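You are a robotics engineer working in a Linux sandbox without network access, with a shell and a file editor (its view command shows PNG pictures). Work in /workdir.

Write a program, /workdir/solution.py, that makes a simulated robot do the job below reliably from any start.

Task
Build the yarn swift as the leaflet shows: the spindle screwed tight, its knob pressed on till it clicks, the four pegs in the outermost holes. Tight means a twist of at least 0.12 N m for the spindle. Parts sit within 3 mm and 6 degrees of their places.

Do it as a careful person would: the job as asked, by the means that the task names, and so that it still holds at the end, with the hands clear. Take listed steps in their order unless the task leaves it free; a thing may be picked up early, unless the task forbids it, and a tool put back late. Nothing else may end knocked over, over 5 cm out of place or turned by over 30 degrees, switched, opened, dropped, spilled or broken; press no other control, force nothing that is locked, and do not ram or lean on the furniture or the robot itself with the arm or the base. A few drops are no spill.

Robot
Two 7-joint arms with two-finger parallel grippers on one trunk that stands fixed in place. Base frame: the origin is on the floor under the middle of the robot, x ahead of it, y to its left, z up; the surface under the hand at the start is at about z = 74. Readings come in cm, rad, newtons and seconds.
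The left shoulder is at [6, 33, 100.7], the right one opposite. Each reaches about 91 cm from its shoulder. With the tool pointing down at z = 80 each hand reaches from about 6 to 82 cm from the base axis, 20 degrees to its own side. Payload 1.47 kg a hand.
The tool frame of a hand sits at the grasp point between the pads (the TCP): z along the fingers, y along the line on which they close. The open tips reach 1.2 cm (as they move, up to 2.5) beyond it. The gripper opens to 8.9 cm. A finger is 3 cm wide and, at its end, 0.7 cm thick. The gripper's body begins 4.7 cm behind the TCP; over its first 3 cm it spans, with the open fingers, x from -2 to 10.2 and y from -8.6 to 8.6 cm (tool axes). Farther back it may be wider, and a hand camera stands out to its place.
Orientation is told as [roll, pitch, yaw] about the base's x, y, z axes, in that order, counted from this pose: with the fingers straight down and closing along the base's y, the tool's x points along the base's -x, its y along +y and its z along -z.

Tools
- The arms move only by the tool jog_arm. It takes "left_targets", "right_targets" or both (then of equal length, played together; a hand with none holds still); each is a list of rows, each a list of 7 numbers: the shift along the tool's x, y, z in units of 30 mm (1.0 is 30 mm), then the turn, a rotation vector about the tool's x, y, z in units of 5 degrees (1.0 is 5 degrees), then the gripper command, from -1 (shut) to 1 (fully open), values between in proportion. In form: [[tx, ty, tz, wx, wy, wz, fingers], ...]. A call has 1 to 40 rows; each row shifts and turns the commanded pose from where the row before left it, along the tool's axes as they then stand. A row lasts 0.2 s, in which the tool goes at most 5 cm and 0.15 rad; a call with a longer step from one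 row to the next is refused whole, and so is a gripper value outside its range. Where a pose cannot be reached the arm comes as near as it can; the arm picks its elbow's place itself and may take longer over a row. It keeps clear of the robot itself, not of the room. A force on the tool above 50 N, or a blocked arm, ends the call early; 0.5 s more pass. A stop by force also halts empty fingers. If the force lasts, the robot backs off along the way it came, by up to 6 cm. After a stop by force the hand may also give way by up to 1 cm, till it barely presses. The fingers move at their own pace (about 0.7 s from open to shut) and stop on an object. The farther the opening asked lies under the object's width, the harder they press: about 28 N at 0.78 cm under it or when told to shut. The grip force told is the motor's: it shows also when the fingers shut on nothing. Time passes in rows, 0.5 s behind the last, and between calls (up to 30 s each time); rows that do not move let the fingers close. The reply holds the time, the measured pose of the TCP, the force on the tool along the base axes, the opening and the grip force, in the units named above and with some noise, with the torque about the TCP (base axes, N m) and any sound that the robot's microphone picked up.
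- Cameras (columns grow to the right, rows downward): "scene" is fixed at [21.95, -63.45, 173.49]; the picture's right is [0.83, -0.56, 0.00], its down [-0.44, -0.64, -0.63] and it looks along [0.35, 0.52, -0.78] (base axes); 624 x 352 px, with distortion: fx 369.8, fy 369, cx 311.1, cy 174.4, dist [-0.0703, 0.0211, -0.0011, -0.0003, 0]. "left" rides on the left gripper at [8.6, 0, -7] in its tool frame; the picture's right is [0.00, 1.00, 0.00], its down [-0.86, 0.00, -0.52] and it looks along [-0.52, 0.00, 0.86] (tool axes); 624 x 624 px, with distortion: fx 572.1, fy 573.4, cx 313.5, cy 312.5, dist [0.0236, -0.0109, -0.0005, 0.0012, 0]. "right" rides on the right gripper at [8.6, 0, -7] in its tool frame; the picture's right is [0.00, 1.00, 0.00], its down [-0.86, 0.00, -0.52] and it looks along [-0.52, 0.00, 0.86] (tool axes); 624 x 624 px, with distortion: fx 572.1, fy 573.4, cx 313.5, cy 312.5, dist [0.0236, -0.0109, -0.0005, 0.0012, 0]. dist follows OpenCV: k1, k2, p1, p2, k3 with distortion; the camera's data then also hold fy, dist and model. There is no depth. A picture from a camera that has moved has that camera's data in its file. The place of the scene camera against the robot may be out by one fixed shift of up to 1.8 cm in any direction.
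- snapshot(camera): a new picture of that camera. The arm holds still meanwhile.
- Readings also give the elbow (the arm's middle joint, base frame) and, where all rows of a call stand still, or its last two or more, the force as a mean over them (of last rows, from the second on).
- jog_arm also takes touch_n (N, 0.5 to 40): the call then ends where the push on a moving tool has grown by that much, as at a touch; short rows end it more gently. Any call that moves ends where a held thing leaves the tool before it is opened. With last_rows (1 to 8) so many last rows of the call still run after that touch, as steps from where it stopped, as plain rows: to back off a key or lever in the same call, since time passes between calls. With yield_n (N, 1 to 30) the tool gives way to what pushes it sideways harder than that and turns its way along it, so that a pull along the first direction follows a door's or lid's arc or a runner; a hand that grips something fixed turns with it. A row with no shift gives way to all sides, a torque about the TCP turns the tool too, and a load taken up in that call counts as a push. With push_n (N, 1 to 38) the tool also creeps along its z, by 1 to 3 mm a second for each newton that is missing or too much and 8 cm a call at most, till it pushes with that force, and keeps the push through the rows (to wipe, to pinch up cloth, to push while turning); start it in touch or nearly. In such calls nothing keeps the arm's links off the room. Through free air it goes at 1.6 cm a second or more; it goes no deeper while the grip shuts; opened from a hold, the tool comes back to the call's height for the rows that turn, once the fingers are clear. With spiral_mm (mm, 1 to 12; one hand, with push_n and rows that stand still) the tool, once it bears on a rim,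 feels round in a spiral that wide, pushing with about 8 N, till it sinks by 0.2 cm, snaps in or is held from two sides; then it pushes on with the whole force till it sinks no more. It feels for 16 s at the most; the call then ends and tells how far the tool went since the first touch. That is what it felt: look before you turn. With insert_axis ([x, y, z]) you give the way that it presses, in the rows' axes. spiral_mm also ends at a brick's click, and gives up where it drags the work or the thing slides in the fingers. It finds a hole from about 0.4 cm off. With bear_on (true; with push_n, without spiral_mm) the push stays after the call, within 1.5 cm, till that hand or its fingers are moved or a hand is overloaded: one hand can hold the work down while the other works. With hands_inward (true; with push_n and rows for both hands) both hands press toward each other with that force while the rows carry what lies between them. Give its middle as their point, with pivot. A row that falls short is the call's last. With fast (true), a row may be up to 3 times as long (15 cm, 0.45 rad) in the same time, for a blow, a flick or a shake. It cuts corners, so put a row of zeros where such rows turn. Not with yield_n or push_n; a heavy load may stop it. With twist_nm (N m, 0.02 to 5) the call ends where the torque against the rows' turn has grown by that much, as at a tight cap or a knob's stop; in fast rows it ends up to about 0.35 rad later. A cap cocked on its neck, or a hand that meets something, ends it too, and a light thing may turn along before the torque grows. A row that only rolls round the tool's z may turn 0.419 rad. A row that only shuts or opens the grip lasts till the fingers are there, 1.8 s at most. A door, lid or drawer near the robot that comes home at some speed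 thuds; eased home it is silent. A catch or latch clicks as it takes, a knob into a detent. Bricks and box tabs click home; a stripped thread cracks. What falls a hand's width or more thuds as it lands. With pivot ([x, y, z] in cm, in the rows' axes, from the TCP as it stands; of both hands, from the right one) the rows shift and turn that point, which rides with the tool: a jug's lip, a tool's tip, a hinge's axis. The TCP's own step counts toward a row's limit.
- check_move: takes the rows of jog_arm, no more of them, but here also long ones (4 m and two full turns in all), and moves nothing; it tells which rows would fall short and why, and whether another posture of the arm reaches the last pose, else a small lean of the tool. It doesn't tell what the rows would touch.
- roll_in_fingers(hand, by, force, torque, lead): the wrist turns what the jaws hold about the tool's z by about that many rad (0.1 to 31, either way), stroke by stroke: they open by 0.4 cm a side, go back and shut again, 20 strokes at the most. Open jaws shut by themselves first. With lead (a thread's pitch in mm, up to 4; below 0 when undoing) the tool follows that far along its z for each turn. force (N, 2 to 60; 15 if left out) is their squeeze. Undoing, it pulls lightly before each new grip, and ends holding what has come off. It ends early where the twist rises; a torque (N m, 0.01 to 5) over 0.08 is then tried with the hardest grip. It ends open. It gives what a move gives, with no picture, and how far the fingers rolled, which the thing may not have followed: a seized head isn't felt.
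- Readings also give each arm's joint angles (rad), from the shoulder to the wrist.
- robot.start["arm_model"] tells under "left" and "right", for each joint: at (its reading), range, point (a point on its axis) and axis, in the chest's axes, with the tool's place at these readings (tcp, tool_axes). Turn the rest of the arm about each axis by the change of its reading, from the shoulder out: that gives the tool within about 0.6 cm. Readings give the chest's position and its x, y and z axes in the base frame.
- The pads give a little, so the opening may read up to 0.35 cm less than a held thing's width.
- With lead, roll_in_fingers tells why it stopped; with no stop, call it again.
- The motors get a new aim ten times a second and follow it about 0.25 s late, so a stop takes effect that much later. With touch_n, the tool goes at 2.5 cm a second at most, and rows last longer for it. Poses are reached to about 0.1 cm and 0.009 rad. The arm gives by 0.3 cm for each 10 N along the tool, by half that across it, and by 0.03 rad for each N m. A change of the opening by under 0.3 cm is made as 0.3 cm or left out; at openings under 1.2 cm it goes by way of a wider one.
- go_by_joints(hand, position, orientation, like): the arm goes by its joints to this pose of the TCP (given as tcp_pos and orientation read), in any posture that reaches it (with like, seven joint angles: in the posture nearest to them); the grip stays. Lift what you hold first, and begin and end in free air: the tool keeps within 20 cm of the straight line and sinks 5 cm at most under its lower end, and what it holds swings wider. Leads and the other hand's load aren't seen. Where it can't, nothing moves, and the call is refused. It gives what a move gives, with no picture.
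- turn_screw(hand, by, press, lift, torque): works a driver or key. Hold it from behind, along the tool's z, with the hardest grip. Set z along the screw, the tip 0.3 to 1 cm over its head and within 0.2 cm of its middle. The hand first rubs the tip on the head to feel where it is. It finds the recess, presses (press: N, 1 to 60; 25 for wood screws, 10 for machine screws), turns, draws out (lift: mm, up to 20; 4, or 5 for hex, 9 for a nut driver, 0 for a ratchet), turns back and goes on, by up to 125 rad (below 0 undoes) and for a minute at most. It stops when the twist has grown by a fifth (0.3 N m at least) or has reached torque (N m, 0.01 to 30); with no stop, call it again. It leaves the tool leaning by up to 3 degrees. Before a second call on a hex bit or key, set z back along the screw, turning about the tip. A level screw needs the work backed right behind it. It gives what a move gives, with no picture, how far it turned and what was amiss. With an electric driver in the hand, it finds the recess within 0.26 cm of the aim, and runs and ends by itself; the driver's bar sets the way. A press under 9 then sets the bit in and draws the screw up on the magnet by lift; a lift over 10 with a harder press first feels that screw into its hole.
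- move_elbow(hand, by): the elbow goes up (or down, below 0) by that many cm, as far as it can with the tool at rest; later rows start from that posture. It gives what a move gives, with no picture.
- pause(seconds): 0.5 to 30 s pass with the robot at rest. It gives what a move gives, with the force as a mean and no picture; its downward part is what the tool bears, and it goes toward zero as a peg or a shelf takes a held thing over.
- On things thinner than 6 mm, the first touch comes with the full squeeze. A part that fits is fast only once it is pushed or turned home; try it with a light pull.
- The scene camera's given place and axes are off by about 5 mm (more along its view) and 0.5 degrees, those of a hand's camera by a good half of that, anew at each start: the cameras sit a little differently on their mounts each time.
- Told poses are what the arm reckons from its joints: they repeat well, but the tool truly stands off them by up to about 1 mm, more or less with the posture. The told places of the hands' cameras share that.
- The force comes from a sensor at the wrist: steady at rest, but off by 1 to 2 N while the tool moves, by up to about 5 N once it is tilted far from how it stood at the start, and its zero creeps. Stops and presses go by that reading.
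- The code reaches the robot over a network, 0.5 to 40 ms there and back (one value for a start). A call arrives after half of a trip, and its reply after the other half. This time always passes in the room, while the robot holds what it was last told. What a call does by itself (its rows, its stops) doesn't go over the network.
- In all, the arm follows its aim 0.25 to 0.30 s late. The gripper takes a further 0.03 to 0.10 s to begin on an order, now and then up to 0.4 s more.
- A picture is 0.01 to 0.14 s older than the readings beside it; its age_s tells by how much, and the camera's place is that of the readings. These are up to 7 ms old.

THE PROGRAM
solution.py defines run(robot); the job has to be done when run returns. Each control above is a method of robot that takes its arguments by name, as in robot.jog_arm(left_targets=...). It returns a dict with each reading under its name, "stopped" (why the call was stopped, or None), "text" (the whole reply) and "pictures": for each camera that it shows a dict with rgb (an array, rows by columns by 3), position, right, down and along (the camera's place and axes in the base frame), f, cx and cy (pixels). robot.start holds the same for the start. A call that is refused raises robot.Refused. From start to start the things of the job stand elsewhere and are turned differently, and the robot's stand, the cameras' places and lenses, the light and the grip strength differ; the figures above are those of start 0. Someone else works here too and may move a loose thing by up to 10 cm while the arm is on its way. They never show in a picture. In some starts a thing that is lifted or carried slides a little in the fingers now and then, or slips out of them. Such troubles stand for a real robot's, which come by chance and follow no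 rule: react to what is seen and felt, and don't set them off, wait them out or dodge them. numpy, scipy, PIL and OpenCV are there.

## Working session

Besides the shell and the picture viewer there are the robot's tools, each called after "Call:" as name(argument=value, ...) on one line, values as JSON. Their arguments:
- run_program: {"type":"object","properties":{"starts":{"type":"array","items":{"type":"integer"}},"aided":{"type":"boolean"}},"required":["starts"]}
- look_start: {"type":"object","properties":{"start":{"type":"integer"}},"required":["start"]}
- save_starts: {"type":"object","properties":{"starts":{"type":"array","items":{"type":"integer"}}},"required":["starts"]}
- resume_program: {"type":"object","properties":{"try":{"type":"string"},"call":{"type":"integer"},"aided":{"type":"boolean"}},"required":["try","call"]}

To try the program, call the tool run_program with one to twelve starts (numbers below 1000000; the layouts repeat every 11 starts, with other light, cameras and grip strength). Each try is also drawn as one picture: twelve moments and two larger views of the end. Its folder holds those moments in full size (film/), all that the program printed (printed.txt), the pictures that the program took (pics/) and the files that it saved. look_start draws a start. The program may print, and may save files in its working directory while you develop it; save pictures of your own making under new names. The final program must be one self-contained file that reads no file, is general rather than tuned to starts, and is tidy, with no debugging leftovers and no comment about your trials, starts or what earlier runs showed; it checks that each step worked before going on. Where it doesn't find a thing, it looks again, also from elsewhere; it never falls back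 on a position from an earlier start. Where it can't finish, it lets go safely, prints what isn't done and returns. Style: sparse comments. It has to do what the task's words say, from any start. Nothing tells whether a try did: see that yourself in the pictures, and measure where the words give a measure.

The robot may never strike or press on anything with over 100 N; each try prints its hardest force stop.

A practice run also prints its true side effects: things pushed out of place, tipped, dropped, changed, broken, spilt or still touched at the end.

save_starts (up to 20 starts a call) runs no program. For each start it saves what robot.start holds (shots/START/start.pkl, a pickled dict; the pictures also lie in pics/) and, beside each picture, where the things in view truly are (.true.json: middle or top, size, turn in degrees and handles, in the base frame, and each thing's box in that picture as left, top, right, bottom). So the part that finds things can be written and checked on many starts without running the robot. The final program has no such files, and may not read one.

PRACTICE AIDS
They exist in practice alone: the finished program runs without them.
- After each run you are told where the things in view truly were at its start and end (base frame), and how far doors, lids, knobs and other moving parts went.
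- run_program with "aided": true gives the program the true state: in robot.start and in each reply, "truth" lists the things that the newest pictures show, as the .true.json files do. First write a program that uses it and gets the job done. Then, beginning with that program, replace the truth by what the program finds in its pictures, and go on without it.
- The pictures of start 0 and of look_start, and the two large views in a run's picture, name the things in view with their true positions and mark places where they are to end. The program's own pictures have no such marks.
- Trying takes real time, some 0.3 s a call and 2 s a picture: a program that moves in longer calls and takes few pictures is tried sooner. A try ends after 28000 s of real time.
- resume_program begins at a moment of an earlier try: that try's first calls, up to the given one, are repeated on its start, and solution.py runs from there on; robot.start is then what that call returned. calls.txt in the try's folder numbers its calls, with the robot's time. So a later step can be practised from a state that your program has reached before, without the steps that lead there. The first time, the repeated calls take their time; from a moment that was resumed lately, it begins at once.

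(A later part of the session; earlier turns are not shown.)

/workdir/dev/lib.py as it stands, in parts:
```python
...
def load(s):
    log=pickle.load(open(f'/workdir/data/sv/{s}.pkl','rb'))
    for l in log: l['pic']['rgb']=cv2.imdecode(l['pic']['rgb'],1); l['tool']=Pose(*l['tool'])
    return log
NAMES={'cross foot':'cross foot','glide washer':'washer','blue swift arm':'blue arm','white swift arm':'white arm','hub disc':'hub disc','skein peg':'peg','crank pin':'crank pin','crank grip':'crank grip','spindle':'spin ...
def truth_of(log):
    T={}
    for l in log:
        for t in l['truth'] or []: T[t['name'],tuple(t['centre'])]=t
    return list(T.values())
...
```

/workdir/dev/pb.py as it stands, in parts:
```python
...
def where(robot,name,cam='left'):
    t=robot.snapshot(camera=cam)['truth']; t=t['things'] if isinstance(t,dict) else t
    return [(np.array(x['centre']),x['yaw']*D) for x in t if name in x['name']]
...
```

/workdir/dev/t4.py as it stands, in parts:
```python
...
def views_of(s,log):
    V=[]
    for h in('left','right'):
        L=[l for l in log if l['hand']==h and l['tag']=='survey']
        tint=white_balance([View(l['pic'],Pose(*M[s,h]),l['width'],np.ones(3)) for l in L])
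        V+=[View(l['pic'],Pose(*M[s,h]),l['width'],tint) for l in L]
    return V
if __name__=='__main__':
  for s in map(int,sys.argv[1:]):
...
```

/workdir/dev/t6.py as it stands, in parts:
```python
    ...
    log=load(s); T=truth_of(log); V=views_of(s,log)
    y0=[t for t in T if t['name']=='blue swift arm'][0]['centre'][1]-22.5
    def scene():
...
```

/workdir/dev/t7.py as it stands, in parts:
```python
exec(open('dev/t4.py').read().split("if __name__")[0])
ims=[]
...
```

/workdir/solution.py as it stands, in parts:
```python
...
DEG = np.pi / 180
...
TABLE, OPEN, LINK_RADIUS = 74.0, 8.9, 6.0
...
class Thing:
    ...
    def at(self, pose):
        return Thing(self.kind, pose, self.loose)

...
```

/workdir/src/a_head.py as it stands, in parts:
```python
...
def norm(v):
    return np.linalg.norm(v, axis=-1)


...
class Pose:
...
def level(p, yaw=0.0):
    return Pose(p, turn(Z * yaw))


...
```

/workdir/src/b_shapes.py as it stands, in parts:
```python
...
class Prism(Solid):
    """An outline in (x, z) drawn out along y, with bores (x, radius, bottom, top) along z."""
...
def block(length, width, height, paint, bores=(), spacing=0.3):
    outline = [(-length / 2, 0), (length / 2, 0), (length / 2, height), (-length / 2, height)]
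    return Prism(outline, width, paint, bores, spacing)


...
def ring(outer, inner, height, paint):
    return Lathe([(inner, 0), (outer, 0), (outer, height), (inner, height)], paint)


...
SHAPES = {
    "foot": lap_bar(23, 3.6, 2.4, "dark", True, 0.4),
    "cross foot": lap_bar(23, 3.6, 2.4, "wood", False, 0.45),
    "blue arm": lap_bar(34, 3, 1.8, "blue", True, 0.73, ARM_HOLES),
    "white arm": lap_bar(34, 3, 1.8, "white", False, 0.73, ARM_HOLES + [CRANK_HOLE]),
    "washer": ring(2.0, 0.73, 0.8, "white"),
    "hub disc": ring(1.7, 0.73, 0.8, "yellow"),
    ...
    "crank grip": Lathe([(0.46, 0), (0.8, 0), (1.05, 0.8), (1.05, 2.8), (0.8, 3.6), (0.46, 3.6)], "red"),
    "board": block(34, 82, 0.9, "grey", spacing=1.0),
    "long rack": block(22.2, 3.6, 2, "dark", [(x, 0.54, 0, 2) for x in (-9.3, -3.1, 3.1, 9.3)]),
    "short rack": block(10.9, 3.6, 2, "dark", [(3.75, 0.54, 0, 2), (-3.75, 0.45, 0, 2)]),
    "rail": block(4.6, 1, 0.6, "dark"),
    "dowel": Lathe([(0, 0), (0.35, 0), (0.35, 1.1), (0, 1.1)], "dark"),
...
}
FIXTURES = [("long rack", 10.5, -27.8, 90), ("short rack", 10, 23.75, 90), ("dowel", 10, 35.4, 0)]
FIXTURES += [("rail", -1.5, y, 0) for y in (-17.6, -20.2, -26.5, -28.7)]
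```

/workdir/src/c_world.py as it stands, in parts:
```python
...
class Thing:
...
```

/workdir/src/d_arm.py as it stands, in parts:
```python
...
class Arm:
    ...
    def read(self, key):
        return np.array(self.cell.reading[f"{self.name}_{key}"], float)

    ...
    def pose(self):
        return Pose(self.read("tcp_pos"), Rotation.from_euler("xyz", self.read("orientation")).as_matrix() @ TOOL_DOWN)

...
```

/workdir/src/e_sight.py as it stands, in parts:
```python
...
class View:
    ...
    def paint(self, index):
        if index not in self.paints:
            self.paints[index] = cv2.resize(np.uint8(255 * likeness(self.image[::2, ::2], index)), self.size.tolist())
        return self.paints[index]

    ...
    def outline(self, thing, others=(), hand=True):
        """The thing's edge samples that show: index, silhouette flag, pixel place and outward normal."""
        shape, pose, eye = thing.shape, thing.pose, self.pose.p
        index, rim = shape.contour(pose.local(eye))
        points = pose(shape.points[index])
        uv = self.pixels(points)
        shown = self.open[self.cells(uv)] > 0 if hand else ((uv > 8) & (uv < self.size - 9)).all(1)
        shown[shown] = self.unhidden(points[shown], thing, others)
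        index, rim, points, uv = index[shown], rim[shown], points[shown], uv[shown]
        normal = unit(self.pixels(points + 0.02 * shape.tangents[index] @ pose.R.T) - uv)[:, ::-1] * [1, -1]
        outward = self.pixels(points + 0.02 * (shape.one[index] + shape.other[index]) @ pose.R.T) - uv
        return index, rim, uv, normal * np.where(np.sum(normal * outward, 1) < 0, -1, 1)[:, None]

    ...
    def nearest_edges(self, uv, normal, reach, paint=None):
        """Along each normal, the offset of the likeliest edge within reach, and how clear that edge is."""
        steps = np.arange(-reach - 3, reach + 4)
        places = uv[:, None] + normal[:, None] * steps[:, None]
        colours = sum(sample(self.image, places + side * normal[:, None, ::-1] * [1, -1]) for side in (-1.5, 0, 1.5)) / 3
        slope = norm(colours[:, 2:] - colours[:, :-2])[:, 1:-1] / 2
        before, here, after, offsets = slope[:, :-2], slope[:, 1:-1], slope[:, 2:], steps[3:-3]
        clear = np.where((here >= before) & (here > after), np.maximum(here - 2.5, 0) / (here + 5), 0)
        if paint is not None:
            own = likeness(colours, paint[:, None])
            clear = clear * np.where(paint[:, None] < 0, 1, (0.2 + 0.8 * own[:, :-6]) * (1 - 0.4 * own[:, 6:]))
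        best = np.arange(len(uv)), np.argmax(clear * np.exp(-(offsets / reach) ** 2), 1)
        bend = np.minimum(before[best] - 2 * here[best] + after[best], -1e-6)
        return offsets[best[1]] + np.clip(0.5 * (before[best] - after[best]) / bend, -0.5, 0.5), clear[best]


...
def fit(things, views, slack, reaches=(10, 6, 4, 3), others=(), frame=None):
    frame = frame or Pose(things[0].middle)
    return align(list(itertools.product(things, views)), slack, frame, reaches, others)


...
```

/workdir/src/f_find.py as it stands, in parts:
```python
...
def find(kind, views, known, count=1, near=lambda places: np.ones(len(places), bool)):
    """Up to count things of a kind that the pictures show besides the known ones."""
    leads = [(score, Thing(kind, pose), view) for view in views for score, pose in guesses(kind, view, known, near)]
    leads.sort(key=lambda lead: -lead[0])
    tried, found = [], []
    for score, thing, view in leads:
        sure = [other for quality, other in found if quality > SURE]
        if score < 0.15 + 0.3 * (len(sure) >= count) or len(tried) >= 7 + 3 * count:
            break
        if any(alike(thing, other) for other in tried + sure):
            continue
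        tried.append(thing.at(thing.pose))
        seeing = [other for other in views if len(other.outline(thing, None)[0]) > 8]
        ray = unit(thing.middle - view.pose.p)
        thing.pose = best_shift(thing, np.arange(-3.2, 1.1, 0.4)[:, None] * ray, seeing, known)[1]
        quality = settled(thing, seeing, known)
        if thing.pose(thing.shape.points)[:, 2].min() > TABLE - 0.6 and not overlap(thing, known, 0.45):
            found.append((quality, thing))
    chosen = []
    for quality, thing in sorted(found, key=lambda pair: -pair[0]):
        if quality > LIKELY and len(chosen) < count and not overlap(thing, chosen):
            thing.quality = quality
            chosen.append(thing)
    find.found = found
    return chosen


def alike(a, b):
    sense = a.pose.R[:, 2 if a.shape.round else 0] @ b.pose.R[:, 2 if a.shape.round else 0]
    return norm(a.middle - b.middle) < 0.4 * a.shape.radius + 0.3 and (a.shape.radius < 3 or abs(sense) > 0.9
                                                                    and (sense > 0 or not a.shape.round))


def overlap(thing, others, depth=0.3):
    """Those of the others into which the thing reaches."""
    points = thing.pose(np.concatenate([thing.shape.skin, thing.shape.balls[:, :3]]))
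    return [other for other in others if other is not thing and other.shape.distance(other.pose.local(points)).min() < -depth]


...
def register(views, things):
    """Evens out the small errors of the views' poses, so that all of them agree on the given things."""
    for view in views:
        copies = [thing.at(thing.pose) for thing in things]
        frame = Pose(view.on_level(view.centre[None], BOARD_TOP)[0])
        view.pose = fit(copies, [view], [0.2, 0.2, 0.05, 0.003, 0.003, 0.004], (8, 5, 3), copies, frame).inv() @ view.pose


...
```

View /workdir/v/a.png

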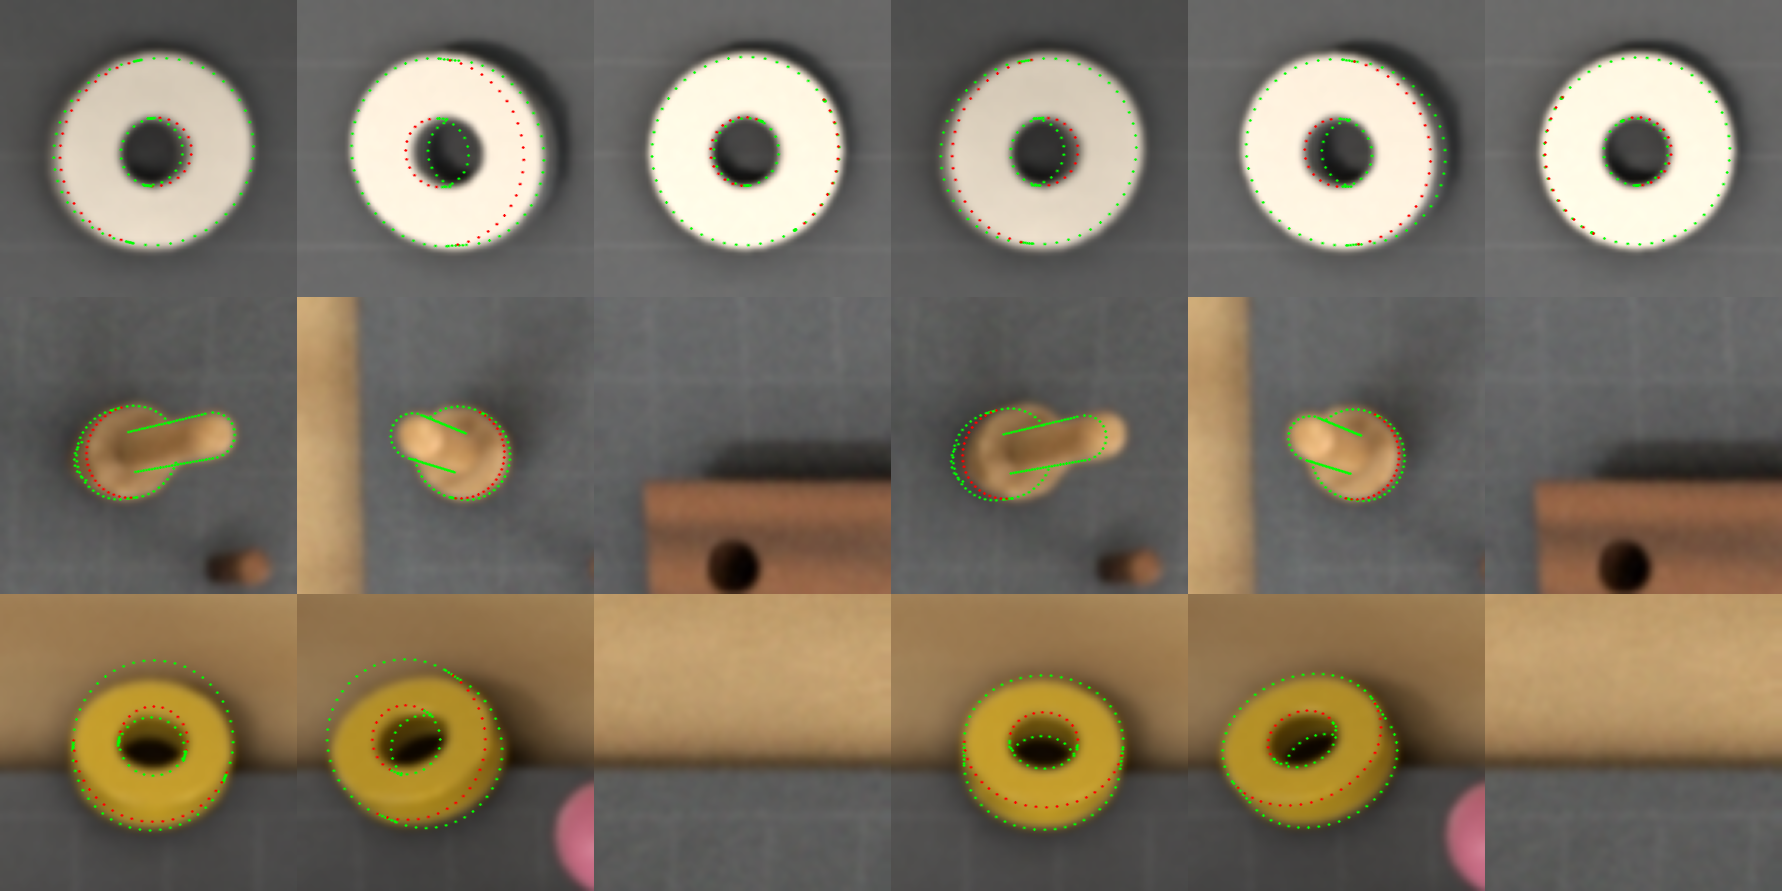

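```bash
cd /workdir && python3 - <<'E'
s=open('/workdir/src/b_shapes.py').read()
s=s.replace('"board": block(34, 82, 0.9, "grey", spacing=1.0),','"board": Prism([(-17, -1), (17, -1), (17, 0.9), (-17, 0.9)], 82, "grey", spacing=1.0),')
s=s.replace('("long rack", 10.5, -27.8, 90)','("long rack", 10.5, -27.67, 90)').replace("(-17.6, -20.2, -26.5, -28.7)","(-17.55, -20.15, -26.45, -28.65)")
open('/workdir/src/b_shapes.py','w').write(s)
s=open('/workdir/src/e_sight.py').read()
s=s.replace('''        shown[shown] = self.unhidden''','''        shown &= (points[:, 2] > TABLE - 0.8) | (thing.kind != "board")
        shown[shown] = self.unhidden''')
s=s.replace('''        slope = norm(colours[:, 2:] - colours[:, :-2])[:, 1:-1] / 2
''','''        slope = norm(colours[:, 2:] - colours[:, :-2])[:, 1:-1] / 2
        light = colours ** GAMMA
        steep = norm(light[:, 2:] - light[:, :-2])[:, 1:-1]
''').replace('''before, here, after, offsets = slope[:, :-2], slope[:, 1:-1], slope[:, 2:], steps[3:-3]
        clear = np.where((here >= before) & (here > after), np.maximum(here - 2.5, 0) / (here + 5), 0)''','''before, here, after, slope, offsets = steep[:, :-2], steep[:, 1:-1], steep[:, 2:], slope[:, 1:-1], steps[3:-3]
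        clear = np.where((here >= before) & (here > after), np.maximum(slope - 2.5, 0) / (slope + 5), 0)''')
open('/workdir/src/e_sight.py','w').write(s)
E
cat > dev/t8.py <<'E'
exec(open('dev/t4.py').read().split("if __name__")[0])
O={}
for s in (11,12,13,16,17,20,21):
    log=load(s); T=truth_of(log); V=views_of(s,log)
    y0=[t for t in T if t['name']=='blue swift arm'][0]['centre'][1]-22.5
    th=[Thing('board',level([65,y0,74]))]+[Thing(k,level([65+x,y0+y,74.9],a*DEG)) for k,x,y,a in FIXTURES]
    th.append(Thing('foot',level([65,y0,74.9],-np.pi/2)))
    for t in T:
        k=NAMES[t['name']]
        if k in('board','foot','leaflet') or t['tilt']>2: continue
        th.append(Thing(k,level(t['centre'],t['yaw']*DEG)@Pose(-SHAPES[k].middle)))
    GAMMA=1.5; register(V,th)
    for v in V:
        for t in th:
            i,rim,uv,n=v.outline(t,th)
            if rim.sum()<5: continue
            for GAMMA in (1,1.6,2.2,3):
                o,c=v.nearest_edges(uv[rim],n[rim],3,t.shape.paint[i[rim]])
                O.setdefault((t.kind,GAMMA),[]).append(o[c>.3])
    for t in th[1:9]:
        u=t.at(t.pose); fit([u],V,[1,1,.01,.001,.001,.01],(5,3,3),[o for o in th if o is not t]); O.setdefault((t.kind+str(th.index(t)),0),[]).append([(u.pose.p-t.pose.p)[:2]])
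for k in sorted({k for k,g in O if g}): print(k.ljust(12),*[f'{np.median(np.concatenate(O[k,g])):6.2f}' for g in (1,1.6,2.2,3)])
for k in sorted({k for k,g in O if not g}): print(k,np.median(np.concatenate(O[k,0]),0))
E
python3 dev/t8.py
```

```text
blue arm      -0.14  -0.32  -0.52  -0.76
board         -0.52  -0.44  -0.35  -0.20
crank grip    -0.17  -0.26  -0.36  -0.57
crank pin     -0.11  -0.23  -0.35  -0.47
cross foot    -0.04  -0.27  -0.52  -0.81
dowel         -0.46  -0.50  -0.58  -0.63
foot          -0.38  -0.50  -0.63  -0.81
hub disc      -0.31  -0.61  -0.82  -1.00
knob          -0.28  -0.31  -0.38  -0.50
long rack     -0.50  -0.68  -0.83  -1.01
peg           -0.11  -0.22  -0.34  -0.55
rail          -0.15  -0.23  -0.32  -0.44
short rack    -0.70  -0.84  -0.95  -1.12
washer         0.53   0.20   0.06  -0.09
white arm      0.14  -0.04  -0.20  -0.40
dowel3 [0.01 0.04]
foot8 [ 0.02 -0.01]
long rack1 [-0.05  0.14]
rail4 [-0.09  0.15]
rail5 [-0.08  0.08]
rail6 [-0.08  0.01]
rail7 [-0.07 -0.05]
short rack2 [0.04 0.03]
```

```bash
cd /workdir && python3 - <<'E'
s=open('/workdir/src/e_sight.py').read()
s=s.replace('''        light = colours ** GAMMA
        steep = norm(light[:, 2:] - light[:, :-2])[:, 1:-1]
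''','').replace('''before, here, after, slope, offsets = steep[:, :-2], steep[:, 1:-1], steep[:, 2:], slope[:, 1:-1], steps[3:-3]
        clear = np.where((here >= before) & (here > after), np.maximum(slope - 2.5, 0) / (slope + 5), 0)''','''before, here, after, offsets = slope[:, :-2], slope[:, 1:-1], slope[:, 2:], steps[3:-3]
        clear = np.where((here >= before) & (here > after), np.maximum(here - 2.5, 0) / (here + 5), 0)''')
open('/workdir/src/e_sight.py','w').write(s)
s=open('/workdir/src/b_shapes.py').read()
s=s.replace('ring(2.0, 0.73','ring(2.07, 0.73')
open('/workdir/src/b_shapes.py','w').write(s)
E
cat > dev/t9.py <<'E'
exec(open('dev/t4.py').read().split("if __name__")[0])
from scipy.optimize import minimize
D=[]
for s in (11,12,13,16,17,20,21):
    log=load(s); T=truth_of(log); V=views_of(s,log)
    y0=[t for t in T if t['name']=='blue swift arm'][0]['centre'][1]-22.5
    th=[Thing('board',level([65,y0,74])),Thing('foot',level([65,y0,74.9],-np.pi/2))]
    for t in T:
        k=NAMES[t['name']]
        if k in('board','foot','leaflet') or t['tilt']>2: continue
        th.append(Thing(k,level(t['centre'],t['yaw']*DEG)@Pose(-SHAPES[k].middle)))
    V=[V[i] for i in (1,2,7,8)]; register(V,th); D.append((y0,V))
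def cost(shape,x,y,yaw):
    c=n=0
    for y0,V in D:
        t=Thing('x',level([65+x,y0+y,74.9],yaw),shape=shape)
        for v in V:
            i,rim,uv,nn=v.outline(t); top=t.shape.points[i,2]>t.shape.high[2]-.01
            if top.sum()<5: continue
            o,k=v.nearest_edges(uv[top],nn[top],4); c+=np.sum(np.minimum(k/.5,1)/(1+(o/1.2)**2)); n+=top.sum()
    return c/n
def opt(f,x):
    x=np.array(x,float); best=f(x)
    for step in (.1,.05,.05,.025):
        for j in range(len(x)):
            for sg in (1,-1):
                while True:
                    y=x.copy(); y[j]+=sg*step; c=f(y)
                    if c<=best: break
                    best,x=c,y
    print(x,best)
opt(lambda p:cost(block(p[0],p[1],p[2],'dark',[(k*p[3]/3,p[4],0,p[2]) for k in(-3,-1,1,3)]),p[5],p[6],np.pi/2),[22.2,3.6,2,9.3,.54,10.5,-27.6])
opt(lambda p:cost(block(p[0],p[1],p[2],'dark',[(p[3],p[4],0,p[2]),(-p[3],p[7],0,p[2])]),p[5],p[6],np.pi/2),[10.9,3.6,2,3.75,.54,10,23.75,.45])
for y in (-17.55,-20.15,-26.45,-28.65): opt(lambda p:cost(block(p[0],p[1],p[2],'dark'),p[3],p[4],0),[4.6,1,.6,-1.5,y])
E
time python3 dev/t9.py
```

```text
[ 22.45   3.52   2.     9.45   0.52  10.5  -27.45] 0.9457090458403484
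[10.85  3.5   2.02  3.75  0.54 10.   23.77  0.42] 0.9036326488759426
[  4.72   0.95   0.55  -1.52 -17.2 ] 0.779439920846563
[  4.72   0.95   0.6   -1.5  -20.17] 0.4134609141272035
[  4.72   0.97   0.57  -1.5  -26.4 ] 0.8670616912627168
[  4.72   0.95   0.6   -1.5  -28.62] 0.9349624698786637
real	0m12.982s
user	0m13.208s
sys	0m0.356s
```

```bash
cd /workdir && python3 - <<'E'
s=open('/workdir/src/b_shapes.py').read()
s=s.replace('block(22.2, 3.6, 2, "dark", [(x, 0.54, 0, 2) for x in (-9.3, -3.1, 3.1, 9.3)])','block(22.5, 3.55, 2, "dark", [(x, 0.54, 0, 2) for x in (-9.45, -3.15, 3.15, 9.45)])')
s=s.replace('block(10.9, 3.6, 2,','block(10.9, 3.55, 2,').replace('block(4.6, 1, 0.6','block(4.8, 1, 0.6')
s=s.replace('-27.67, 90)','-27.45, 90)').replace("(-17.55, -20.15, -26.45, -28.65)","(-17.2, -19.8, -26.4, -28.6)")
open('/workdir/src/b_shapes.py','w').write(s)
s=open('/workdir/src/f_find.py').read()
a=s.index('def alike('); b=s.index('def overlap(')
s=s[:a]+'''def alike(a, b):
    """Whether two guesses are much the same."""
    column = 2 if a.shape.round else 0
    sense = a.pose.R[:, column] @ b.pose.R[:, column]
    same_way = a.kind == "knob" or (sense if a.shape.round else abs(sense)) > 0.93
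    return same_way and norm(a.middle - b.middle) < 0.4 * a.shape.radius + 0.3


'''+s[b:]
s=s.replace("if any(alike(thing, other) for other in tried + sure):","if any(alike(thing, other) for other in tried) or count > 1 and overlap(thing, sure):")
open('/workdir/src/f_find.py','w').write(s)
E
cat dev/p3.py dev/p4.py; (OMP_NUM_THREADS=1 python3 dev/t4.py 11 12 13 14 15 16 > v/o1 & OMP_NUM_THREADS=1 python3 dev/t4.py 17 18 19 20 21 > v/o2; wait); cat v/o1 v/o2 | cut -c1-125
```

```text
def run(robot):
    L,Rr=quiet(robot)
    fine(L,np.array([64.95,-2.9,80.3]),RPY(0,0,260*D)); mv(L,L.p,w=0,still=1); y0=L.last['left_orientation'][2]
    L.last=robot.jog_arm(left_targets=[[0,0,0,0,0,0,-1]]*5,push_n=12,bear_on=True)
    for k in range(22):
        L.last=robot.jog_arm(left_targets=[[0,0,0,0,0,0.1,-1]]*(2 if k<12 else 6)+[[0,0,0,0,0,0,-1]]*3,push_n=12,bear_on=True); r=L.last
        t=where(robot,'spindle')[0][1]/D; f=where(robot,'swift foot')[0][1]/D
        print(round((r['left_orientation'][2]-y0)/D,1),r['left_torque'][2],r['left_contact_force'][2],r['left_tcp_pos'][2],round(t),round(f),extra(r)[1:-1])
    L.last=robot.jog_arm(left_targets=[[0,0,0,0,0,0.3,-1]]*12,push_n=12,twist_nm=0.02); print(L.last['stopped'])
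HUB=np.array([64.93,-2.92,0])
def T(h): return Pose(*h.pose())
def to(h,P,w=None,**k): return mv(h,P.p,P.R,w=w,**k)
def over(h,P,w=None):
    mv(h,[*h.p[:2],max(h.p[2],96)]); 
    mv(h,[*(P.p[:2]-P.R[:2,2]*3),94],P.R)
    to(h,P.moved(Z*4-P.R[:,2]*1),w=w,still=2)
def pick(robot,h,name,i,half,R,w0,w,up,fx=0,off=0,near=None):
    def pose():
        c=where(robot,name,'scene' if first else h.h); c=min(c,key=lambda e:np.linalg.norm(e[0][:2]-near)); return level(c[0]-Z*half,c[1])
    def tool(P):
        Rr=R if not off else turn(Z*wrap(P.yaw-np.arctan2(R[1,0],R[0,0]),np.pi))@R
        return Pose(P.p+P.R[:,0]*off+Z*up-Rr@[fx,0,reachw(w)],Rr)
    P=level([*near,74.9],i*D); over(h,tool(P).moved(Z*(6 if half>3 else 2)),w0); first=False; P=pose(); G_=tool(P)
    fine(h,G_.p+Z*3,G_.R); to(h,G_,step=0.5,touch_n=5); fine(h,G_.p,G_.R); mv(h,h.p,w=0,still=1); show(h,'pick '+name)
    hold=T(h).inv()@P; mv(h,h.p+Z*3,step=1); return hold
def put(robot,h,name,hold,goal,travel,w0,touch=3):
    G_=goal@hold.inv(); over(h,G_.moved(Z*travel)); fine(h,G_.p+Z*(travel+0.3),G_.R); h.snap('over '+name); truth(robot,name,cam=h.h) if name!='peg' else 0
    mv(h,h.p-Z*(travel+0.6),step=0.3,touch_n=touch); show(h,'put '+name); print('   short by',h.pose()[0]-G_.p)
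    mv(h,h.p,w=w0,still=1); mv(h,h.p+Z*(travel+3),still=3); h.snap('after '+name); truth(robot,name,'swift foot',cam=h.h) if name!='peg' else 0
def natural(h,p,R):
    sh=np.array([6,33 if h.h=='left' else -33]); hd=np.arctan2(p[1]-sh[1],p[0]-sh[0])*(-1 if h.h=='left' else 1)
    q,e=h.kin.ik(np.array(p,float),R,np.array([[hd,.5,0,1.5,0,1.1,a] for a in(-2,0,2)])); q=q[np.argmin(e+0.001*np.abs(q[:,2]))]
    h.last=h.r.go_by_joints(hand=h.h,position=[float(x) for x in p],orientation=[float(x) for x in Rot.from_matrix(R@R0).as_euler('xyz')],like=[float(x) for x in q]); h.sync(); print('nat',q,h.q)
def away(h): mv(h,[*h.p[:2],98]); mv(h,[45,40 if h.h=='left' else -40,102],RPY(0,0,180*D))
def run(robot):
    L,Rr=quiet(robot)
    for h in (L,Rr):
        h.kin=Kin(MODEL[h.h],np.array([0,0,100.71])); h.go=(lambda g:lambda *a,**k:g(*a,**{**k,'v':False}))(h.go)
    away(L); natural(Rr,[50,-35,105],RPY(0,0,-180*D))
    R=RPY(0,15*D,-170*D)
    hold=pick(robot,Rr,'washer',0,0.4,R,5.6,4.0,0.15,fx=-1.0,near=[75.1,-9.1]); P=T(Rr)@hold
    put(robot,Rr,'washer',hold,level(HUB+Z*78.6,P.yaw),4.4,5.6); away(Rr)
    hold=pick(robot,L,'blue',-90,0.9,RPY(0,0,90*D),5,3,0.3,off=3.6,near=[52.5,19.5])
    put(robot,L,'blue',hold,level(HUB+Z*79.4,135*D),3.6,5); away(L)
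    hold=pick(robot,Rr,'white',-90,0.9,RPY(0,0,-90*D),5,3,0.3,off=3.6,near=[52.5,-25.5]); print(where(robot,'blue','right'))
    put(robot,Rr,'white',hold,level(HUB+Z*79.4,-135*D),3.6,5); truth(robot,'blue',cam='right')
    hold=pick(robot,Rr,'disc',0,0.4,RPY(0,0,-90*D),5,3.4,0.15,near=[69.8,-34.3]); P=T(Rr)@hold
    put(robot,Rr,'disc',hold,level(HUB+Z*81.2,P.yaw-80*D),1.8,5)
    hold=pick(robot,Rr,'knob',0,1.15,RPY(0,20*D,-180*D),4.4,2.8,0.3,fx=-0.7,near=[81.1,-36.8]); P=T(Rr)@hold
    put(robot,Rr,'knob',hold,level(HUB+Z*82.0,P.yaw),1.0,4.4,touch=4)
    print(L.q,Rr.q)
    pickle.dump(L.log+Rr.log,open('log.pkl','wb'))
11 board [64.94 -3.02 74.  ] 0.0 leaflet [83.08 -3.05 74.  ] 0.0 3s
  washer      4.4s q0.85 e0.08 t13/15 | other 0.84
  hub disc    1.1s q0.76 e0.07 t0/0 | other 0.76
  knob        3.2s q0.74 e0.11 t146/143 | other 0.73
12 board [65.01 -2.96 74.  ] -0.0 leaflet [83.89  4.7  74.  ] -1.4 3s
  washer      2.7s q0.82 e0.04 t0/0 | other 0.81
  hub disc    0.9s q0.75 e0.06 t1/0 | other 0.75
13 board [65.02 -2.91 74.  ] -0.1 leaflet [83.86 -1.93 74.  ] 0.6 3s
  washer      3.3s q0.82 e0.04 t0/0 | other 0.82
14 board [64.98  7.06 74.  ] 0.0 leaflet [83.14  7.03 74.01] 0.1 3s
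  foot        4.6s q0.79 e0.06 t0/0 y0.1 | other 0.53
  washer      2.6s q0.81 e0.09 t10/12 | other 0.81
  hub disc    1.0s q0.75 e0.06 t1/0 | other 0.75
15 board [64.98  2.   74.  ] 0.0 leaflet [83.13  2.   74.  ] 0.1 4s
  washer      1.8s q0.79 e0.03 t0/0 | other 0.79
  hub disc    1.0s q0.76 e0.02 t0/0 | other 0.76
  crank pin   8.6s q0.77 e0.85 t2/0 !!! | other 0.30
16 board [64.94 12.06 74.  ] -0.1 leaflet [83.07 12.06 74.  ] -0.1 3s
  washer      2.6s q0.82 e0.07 t0/0 | other 0.82
  hub disc    3.0s q0.80 e0.12 t12/13 | other 0.79
  crank pin   6.9s q0.68 e0.05 t1/0 | other 0.45
17 board [65.03 -2.94 74.  ] 0.1 leaflet [83.21 -2.91 74.  ] 0.0 3s
  washer      2.6s q0.87 e0.08 t0/0 | other 0.87
  hub disc    1.8s q0.81 e0.07 t0/0 | other 0.81
18 board [64.92 12.13 74.  ] -0.3 leaflet [83.85 17.72 74.  ] 0.4 3s
  foot        2.7s q0.58 e0.18 t0/0 y-0.4 | other 0.00
  washer      2.3s q0.76 e0.24 t13/13 | other 0.75
  hub disc    1.0s q0.79 e0.28 t0/0 | other 0.79
  knob        2.3s q0.79 e0.30 t0/0 !!! | other 0.00
  crank pin   7.3s q0.74 e0.05 t0/0 | other 0.47
19 board [65.02 12.   74.  ] -0.0 leaflet [83.69 13.02 74.  ] -0.6 3s
  washer      2.5s q0.81 e0.04 t0/0 | other 0.81
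  hub disc    1.2s q0.79 e0.02 t0/0 | other 0.79
20 board [65.03 -2.92 74.  ] 0.1 leaflet [83.17 -2.99 74.  ] 0.1 3s
  washer      2.6s q0.81 e0.11 t0/0 | other 0.81
  hub disc    1.2s q0.74 e0.11 t29/31 | other 0.74
21 board [64.92  7.04 74.  ] -0.1 leaflet [83.98  7.73 74.  ] 0.6 3s
  washer      3.0s q0.87 e0.11 t0/0 | other 0.87
  hub disc    1.6s q0.75 e0.13 t0/0 | other 0.74
```

```bash
cd /workdir && ls runs/018_start12 runs/018_start12/pics | head -30; head -c 600 runs/018_start12/calls.txt; du -sh runs; df -h . | tail -1; cat dev/model1.py | head -c 300; grep -n "push_n" runs/012_start1/calls.txt | head -3 | cut -c1-250; grep -h -i "click\|grew" runs/01[2-6]*/printed.txt | sort | uniq -c | sort -rn | head -5 | cut -c1-250
```

```text
runs/018_start12:
calls.txt
film
film.png
log.pkl
pics
printed.txt
solution.py

runs/018_start12/pics:
000_left.json
000_left.png
000_right.json
000_right.png
000_scene.json
000_scene.png
006_left.json
006_left.png
009_left.json
009_left.png
011_left.json
011_left.png
013_left.json
013_left.png
017_left.json
017_left.png
020_left.json
020_left.png
024_left.json
024_left.png
1 3.7 s go_by_joints
2 7.1 s go_by_joints
3 10.3 s jog_arm
4 11.2 s jog_arm
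5 11.3 s snapshot
6 12.4 s jog_arm
7 12.4 s snapshot
8 13.6 s jog_arm
9 13.6 s snapshot
10 14.8 s jog_arm
11 14.8 s snapshot
12 18.0 s jog_arm
13 18.9 s jog_arm
14 18.9 s snapshot
15 21.9 s jog_arm
16 22.9 s jog_arm
17 22.9 s snapshot
18 25.7 s jog_arm
19 26.6 s jog_arm
20 26.7 s snapshot
21 29.8 s jog_arm
22 30.8 s jog_arm
23 30.8 s snapshot
24 33.8 s jog_arm
25 34.7 s jog_arm
26 34.8 s snapshot
27 37.1 s jog_arm
28 40.3 s jog_arm
29 41.3 s jog_arm
30 41.3 s snapshot
31 42.8 s jog_arm
32 42.9 s snapshot
33 44.0 s jog_856M	runs
/dev/vda        252G  2.7G   79G   4% /
MODEL={'left': {'at': [0.67928, -0.29095, -0.2597, 2.17922, -0.07732, 1.24425, -2.69008], 'range': [[-3.05433, 3.05433], [-2.02458, 2.05949], [-3.05433, 3.05433], [-0.05236, 3.15905], [-3.05433, 3.05433], [-1.65806, 3.10669], [-3.05433, 3.05433]], 'point': [[6.0, 33.0, 0.0], [6.0, 33.0, 0.0], [-0.54      1 tw 0.2 8 [64.93 -2.95 80.31] F [0.2, 0.0, 0.7] T [0.0, 0.15, 0.0] w 2.95 24.2 stopped in row 5 (left hand): the torque grew by the amount asked; the commanded pose is n []
      1 tw 0.15 8 [64.94 -2.95 80.31] F [-2.2, 0.7, 1.6] T [-0.01, -0.22, 0.0] w 2.95 24.1 stopped in row 5 (left hand): the torque grew by the amount asked; the commanded pose is n []
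      1 tw 0.1 8 [64.97 -2.95 80.32] F [-2.0, 1.2, 2.6] T [-0.01, -0.03, -0.07] w 2.95 23.6 stopped in row 8 (left hand): the torque grew by the amount asked; the commanded pose is n []
      1 tw 0.08 6 [64.97 -2.95 80.32] F [0.0, 0.3, 0.8] T [-0.06, -0.2, 0.01] w 2.95 23.7 stopped in row 6 (left hand): the torque grew by the amount asked; the commanded pose is n []
      1 stopped in row 2 (left hand): the torque grew by the amount asked; the commanded pose is now the measured one
```

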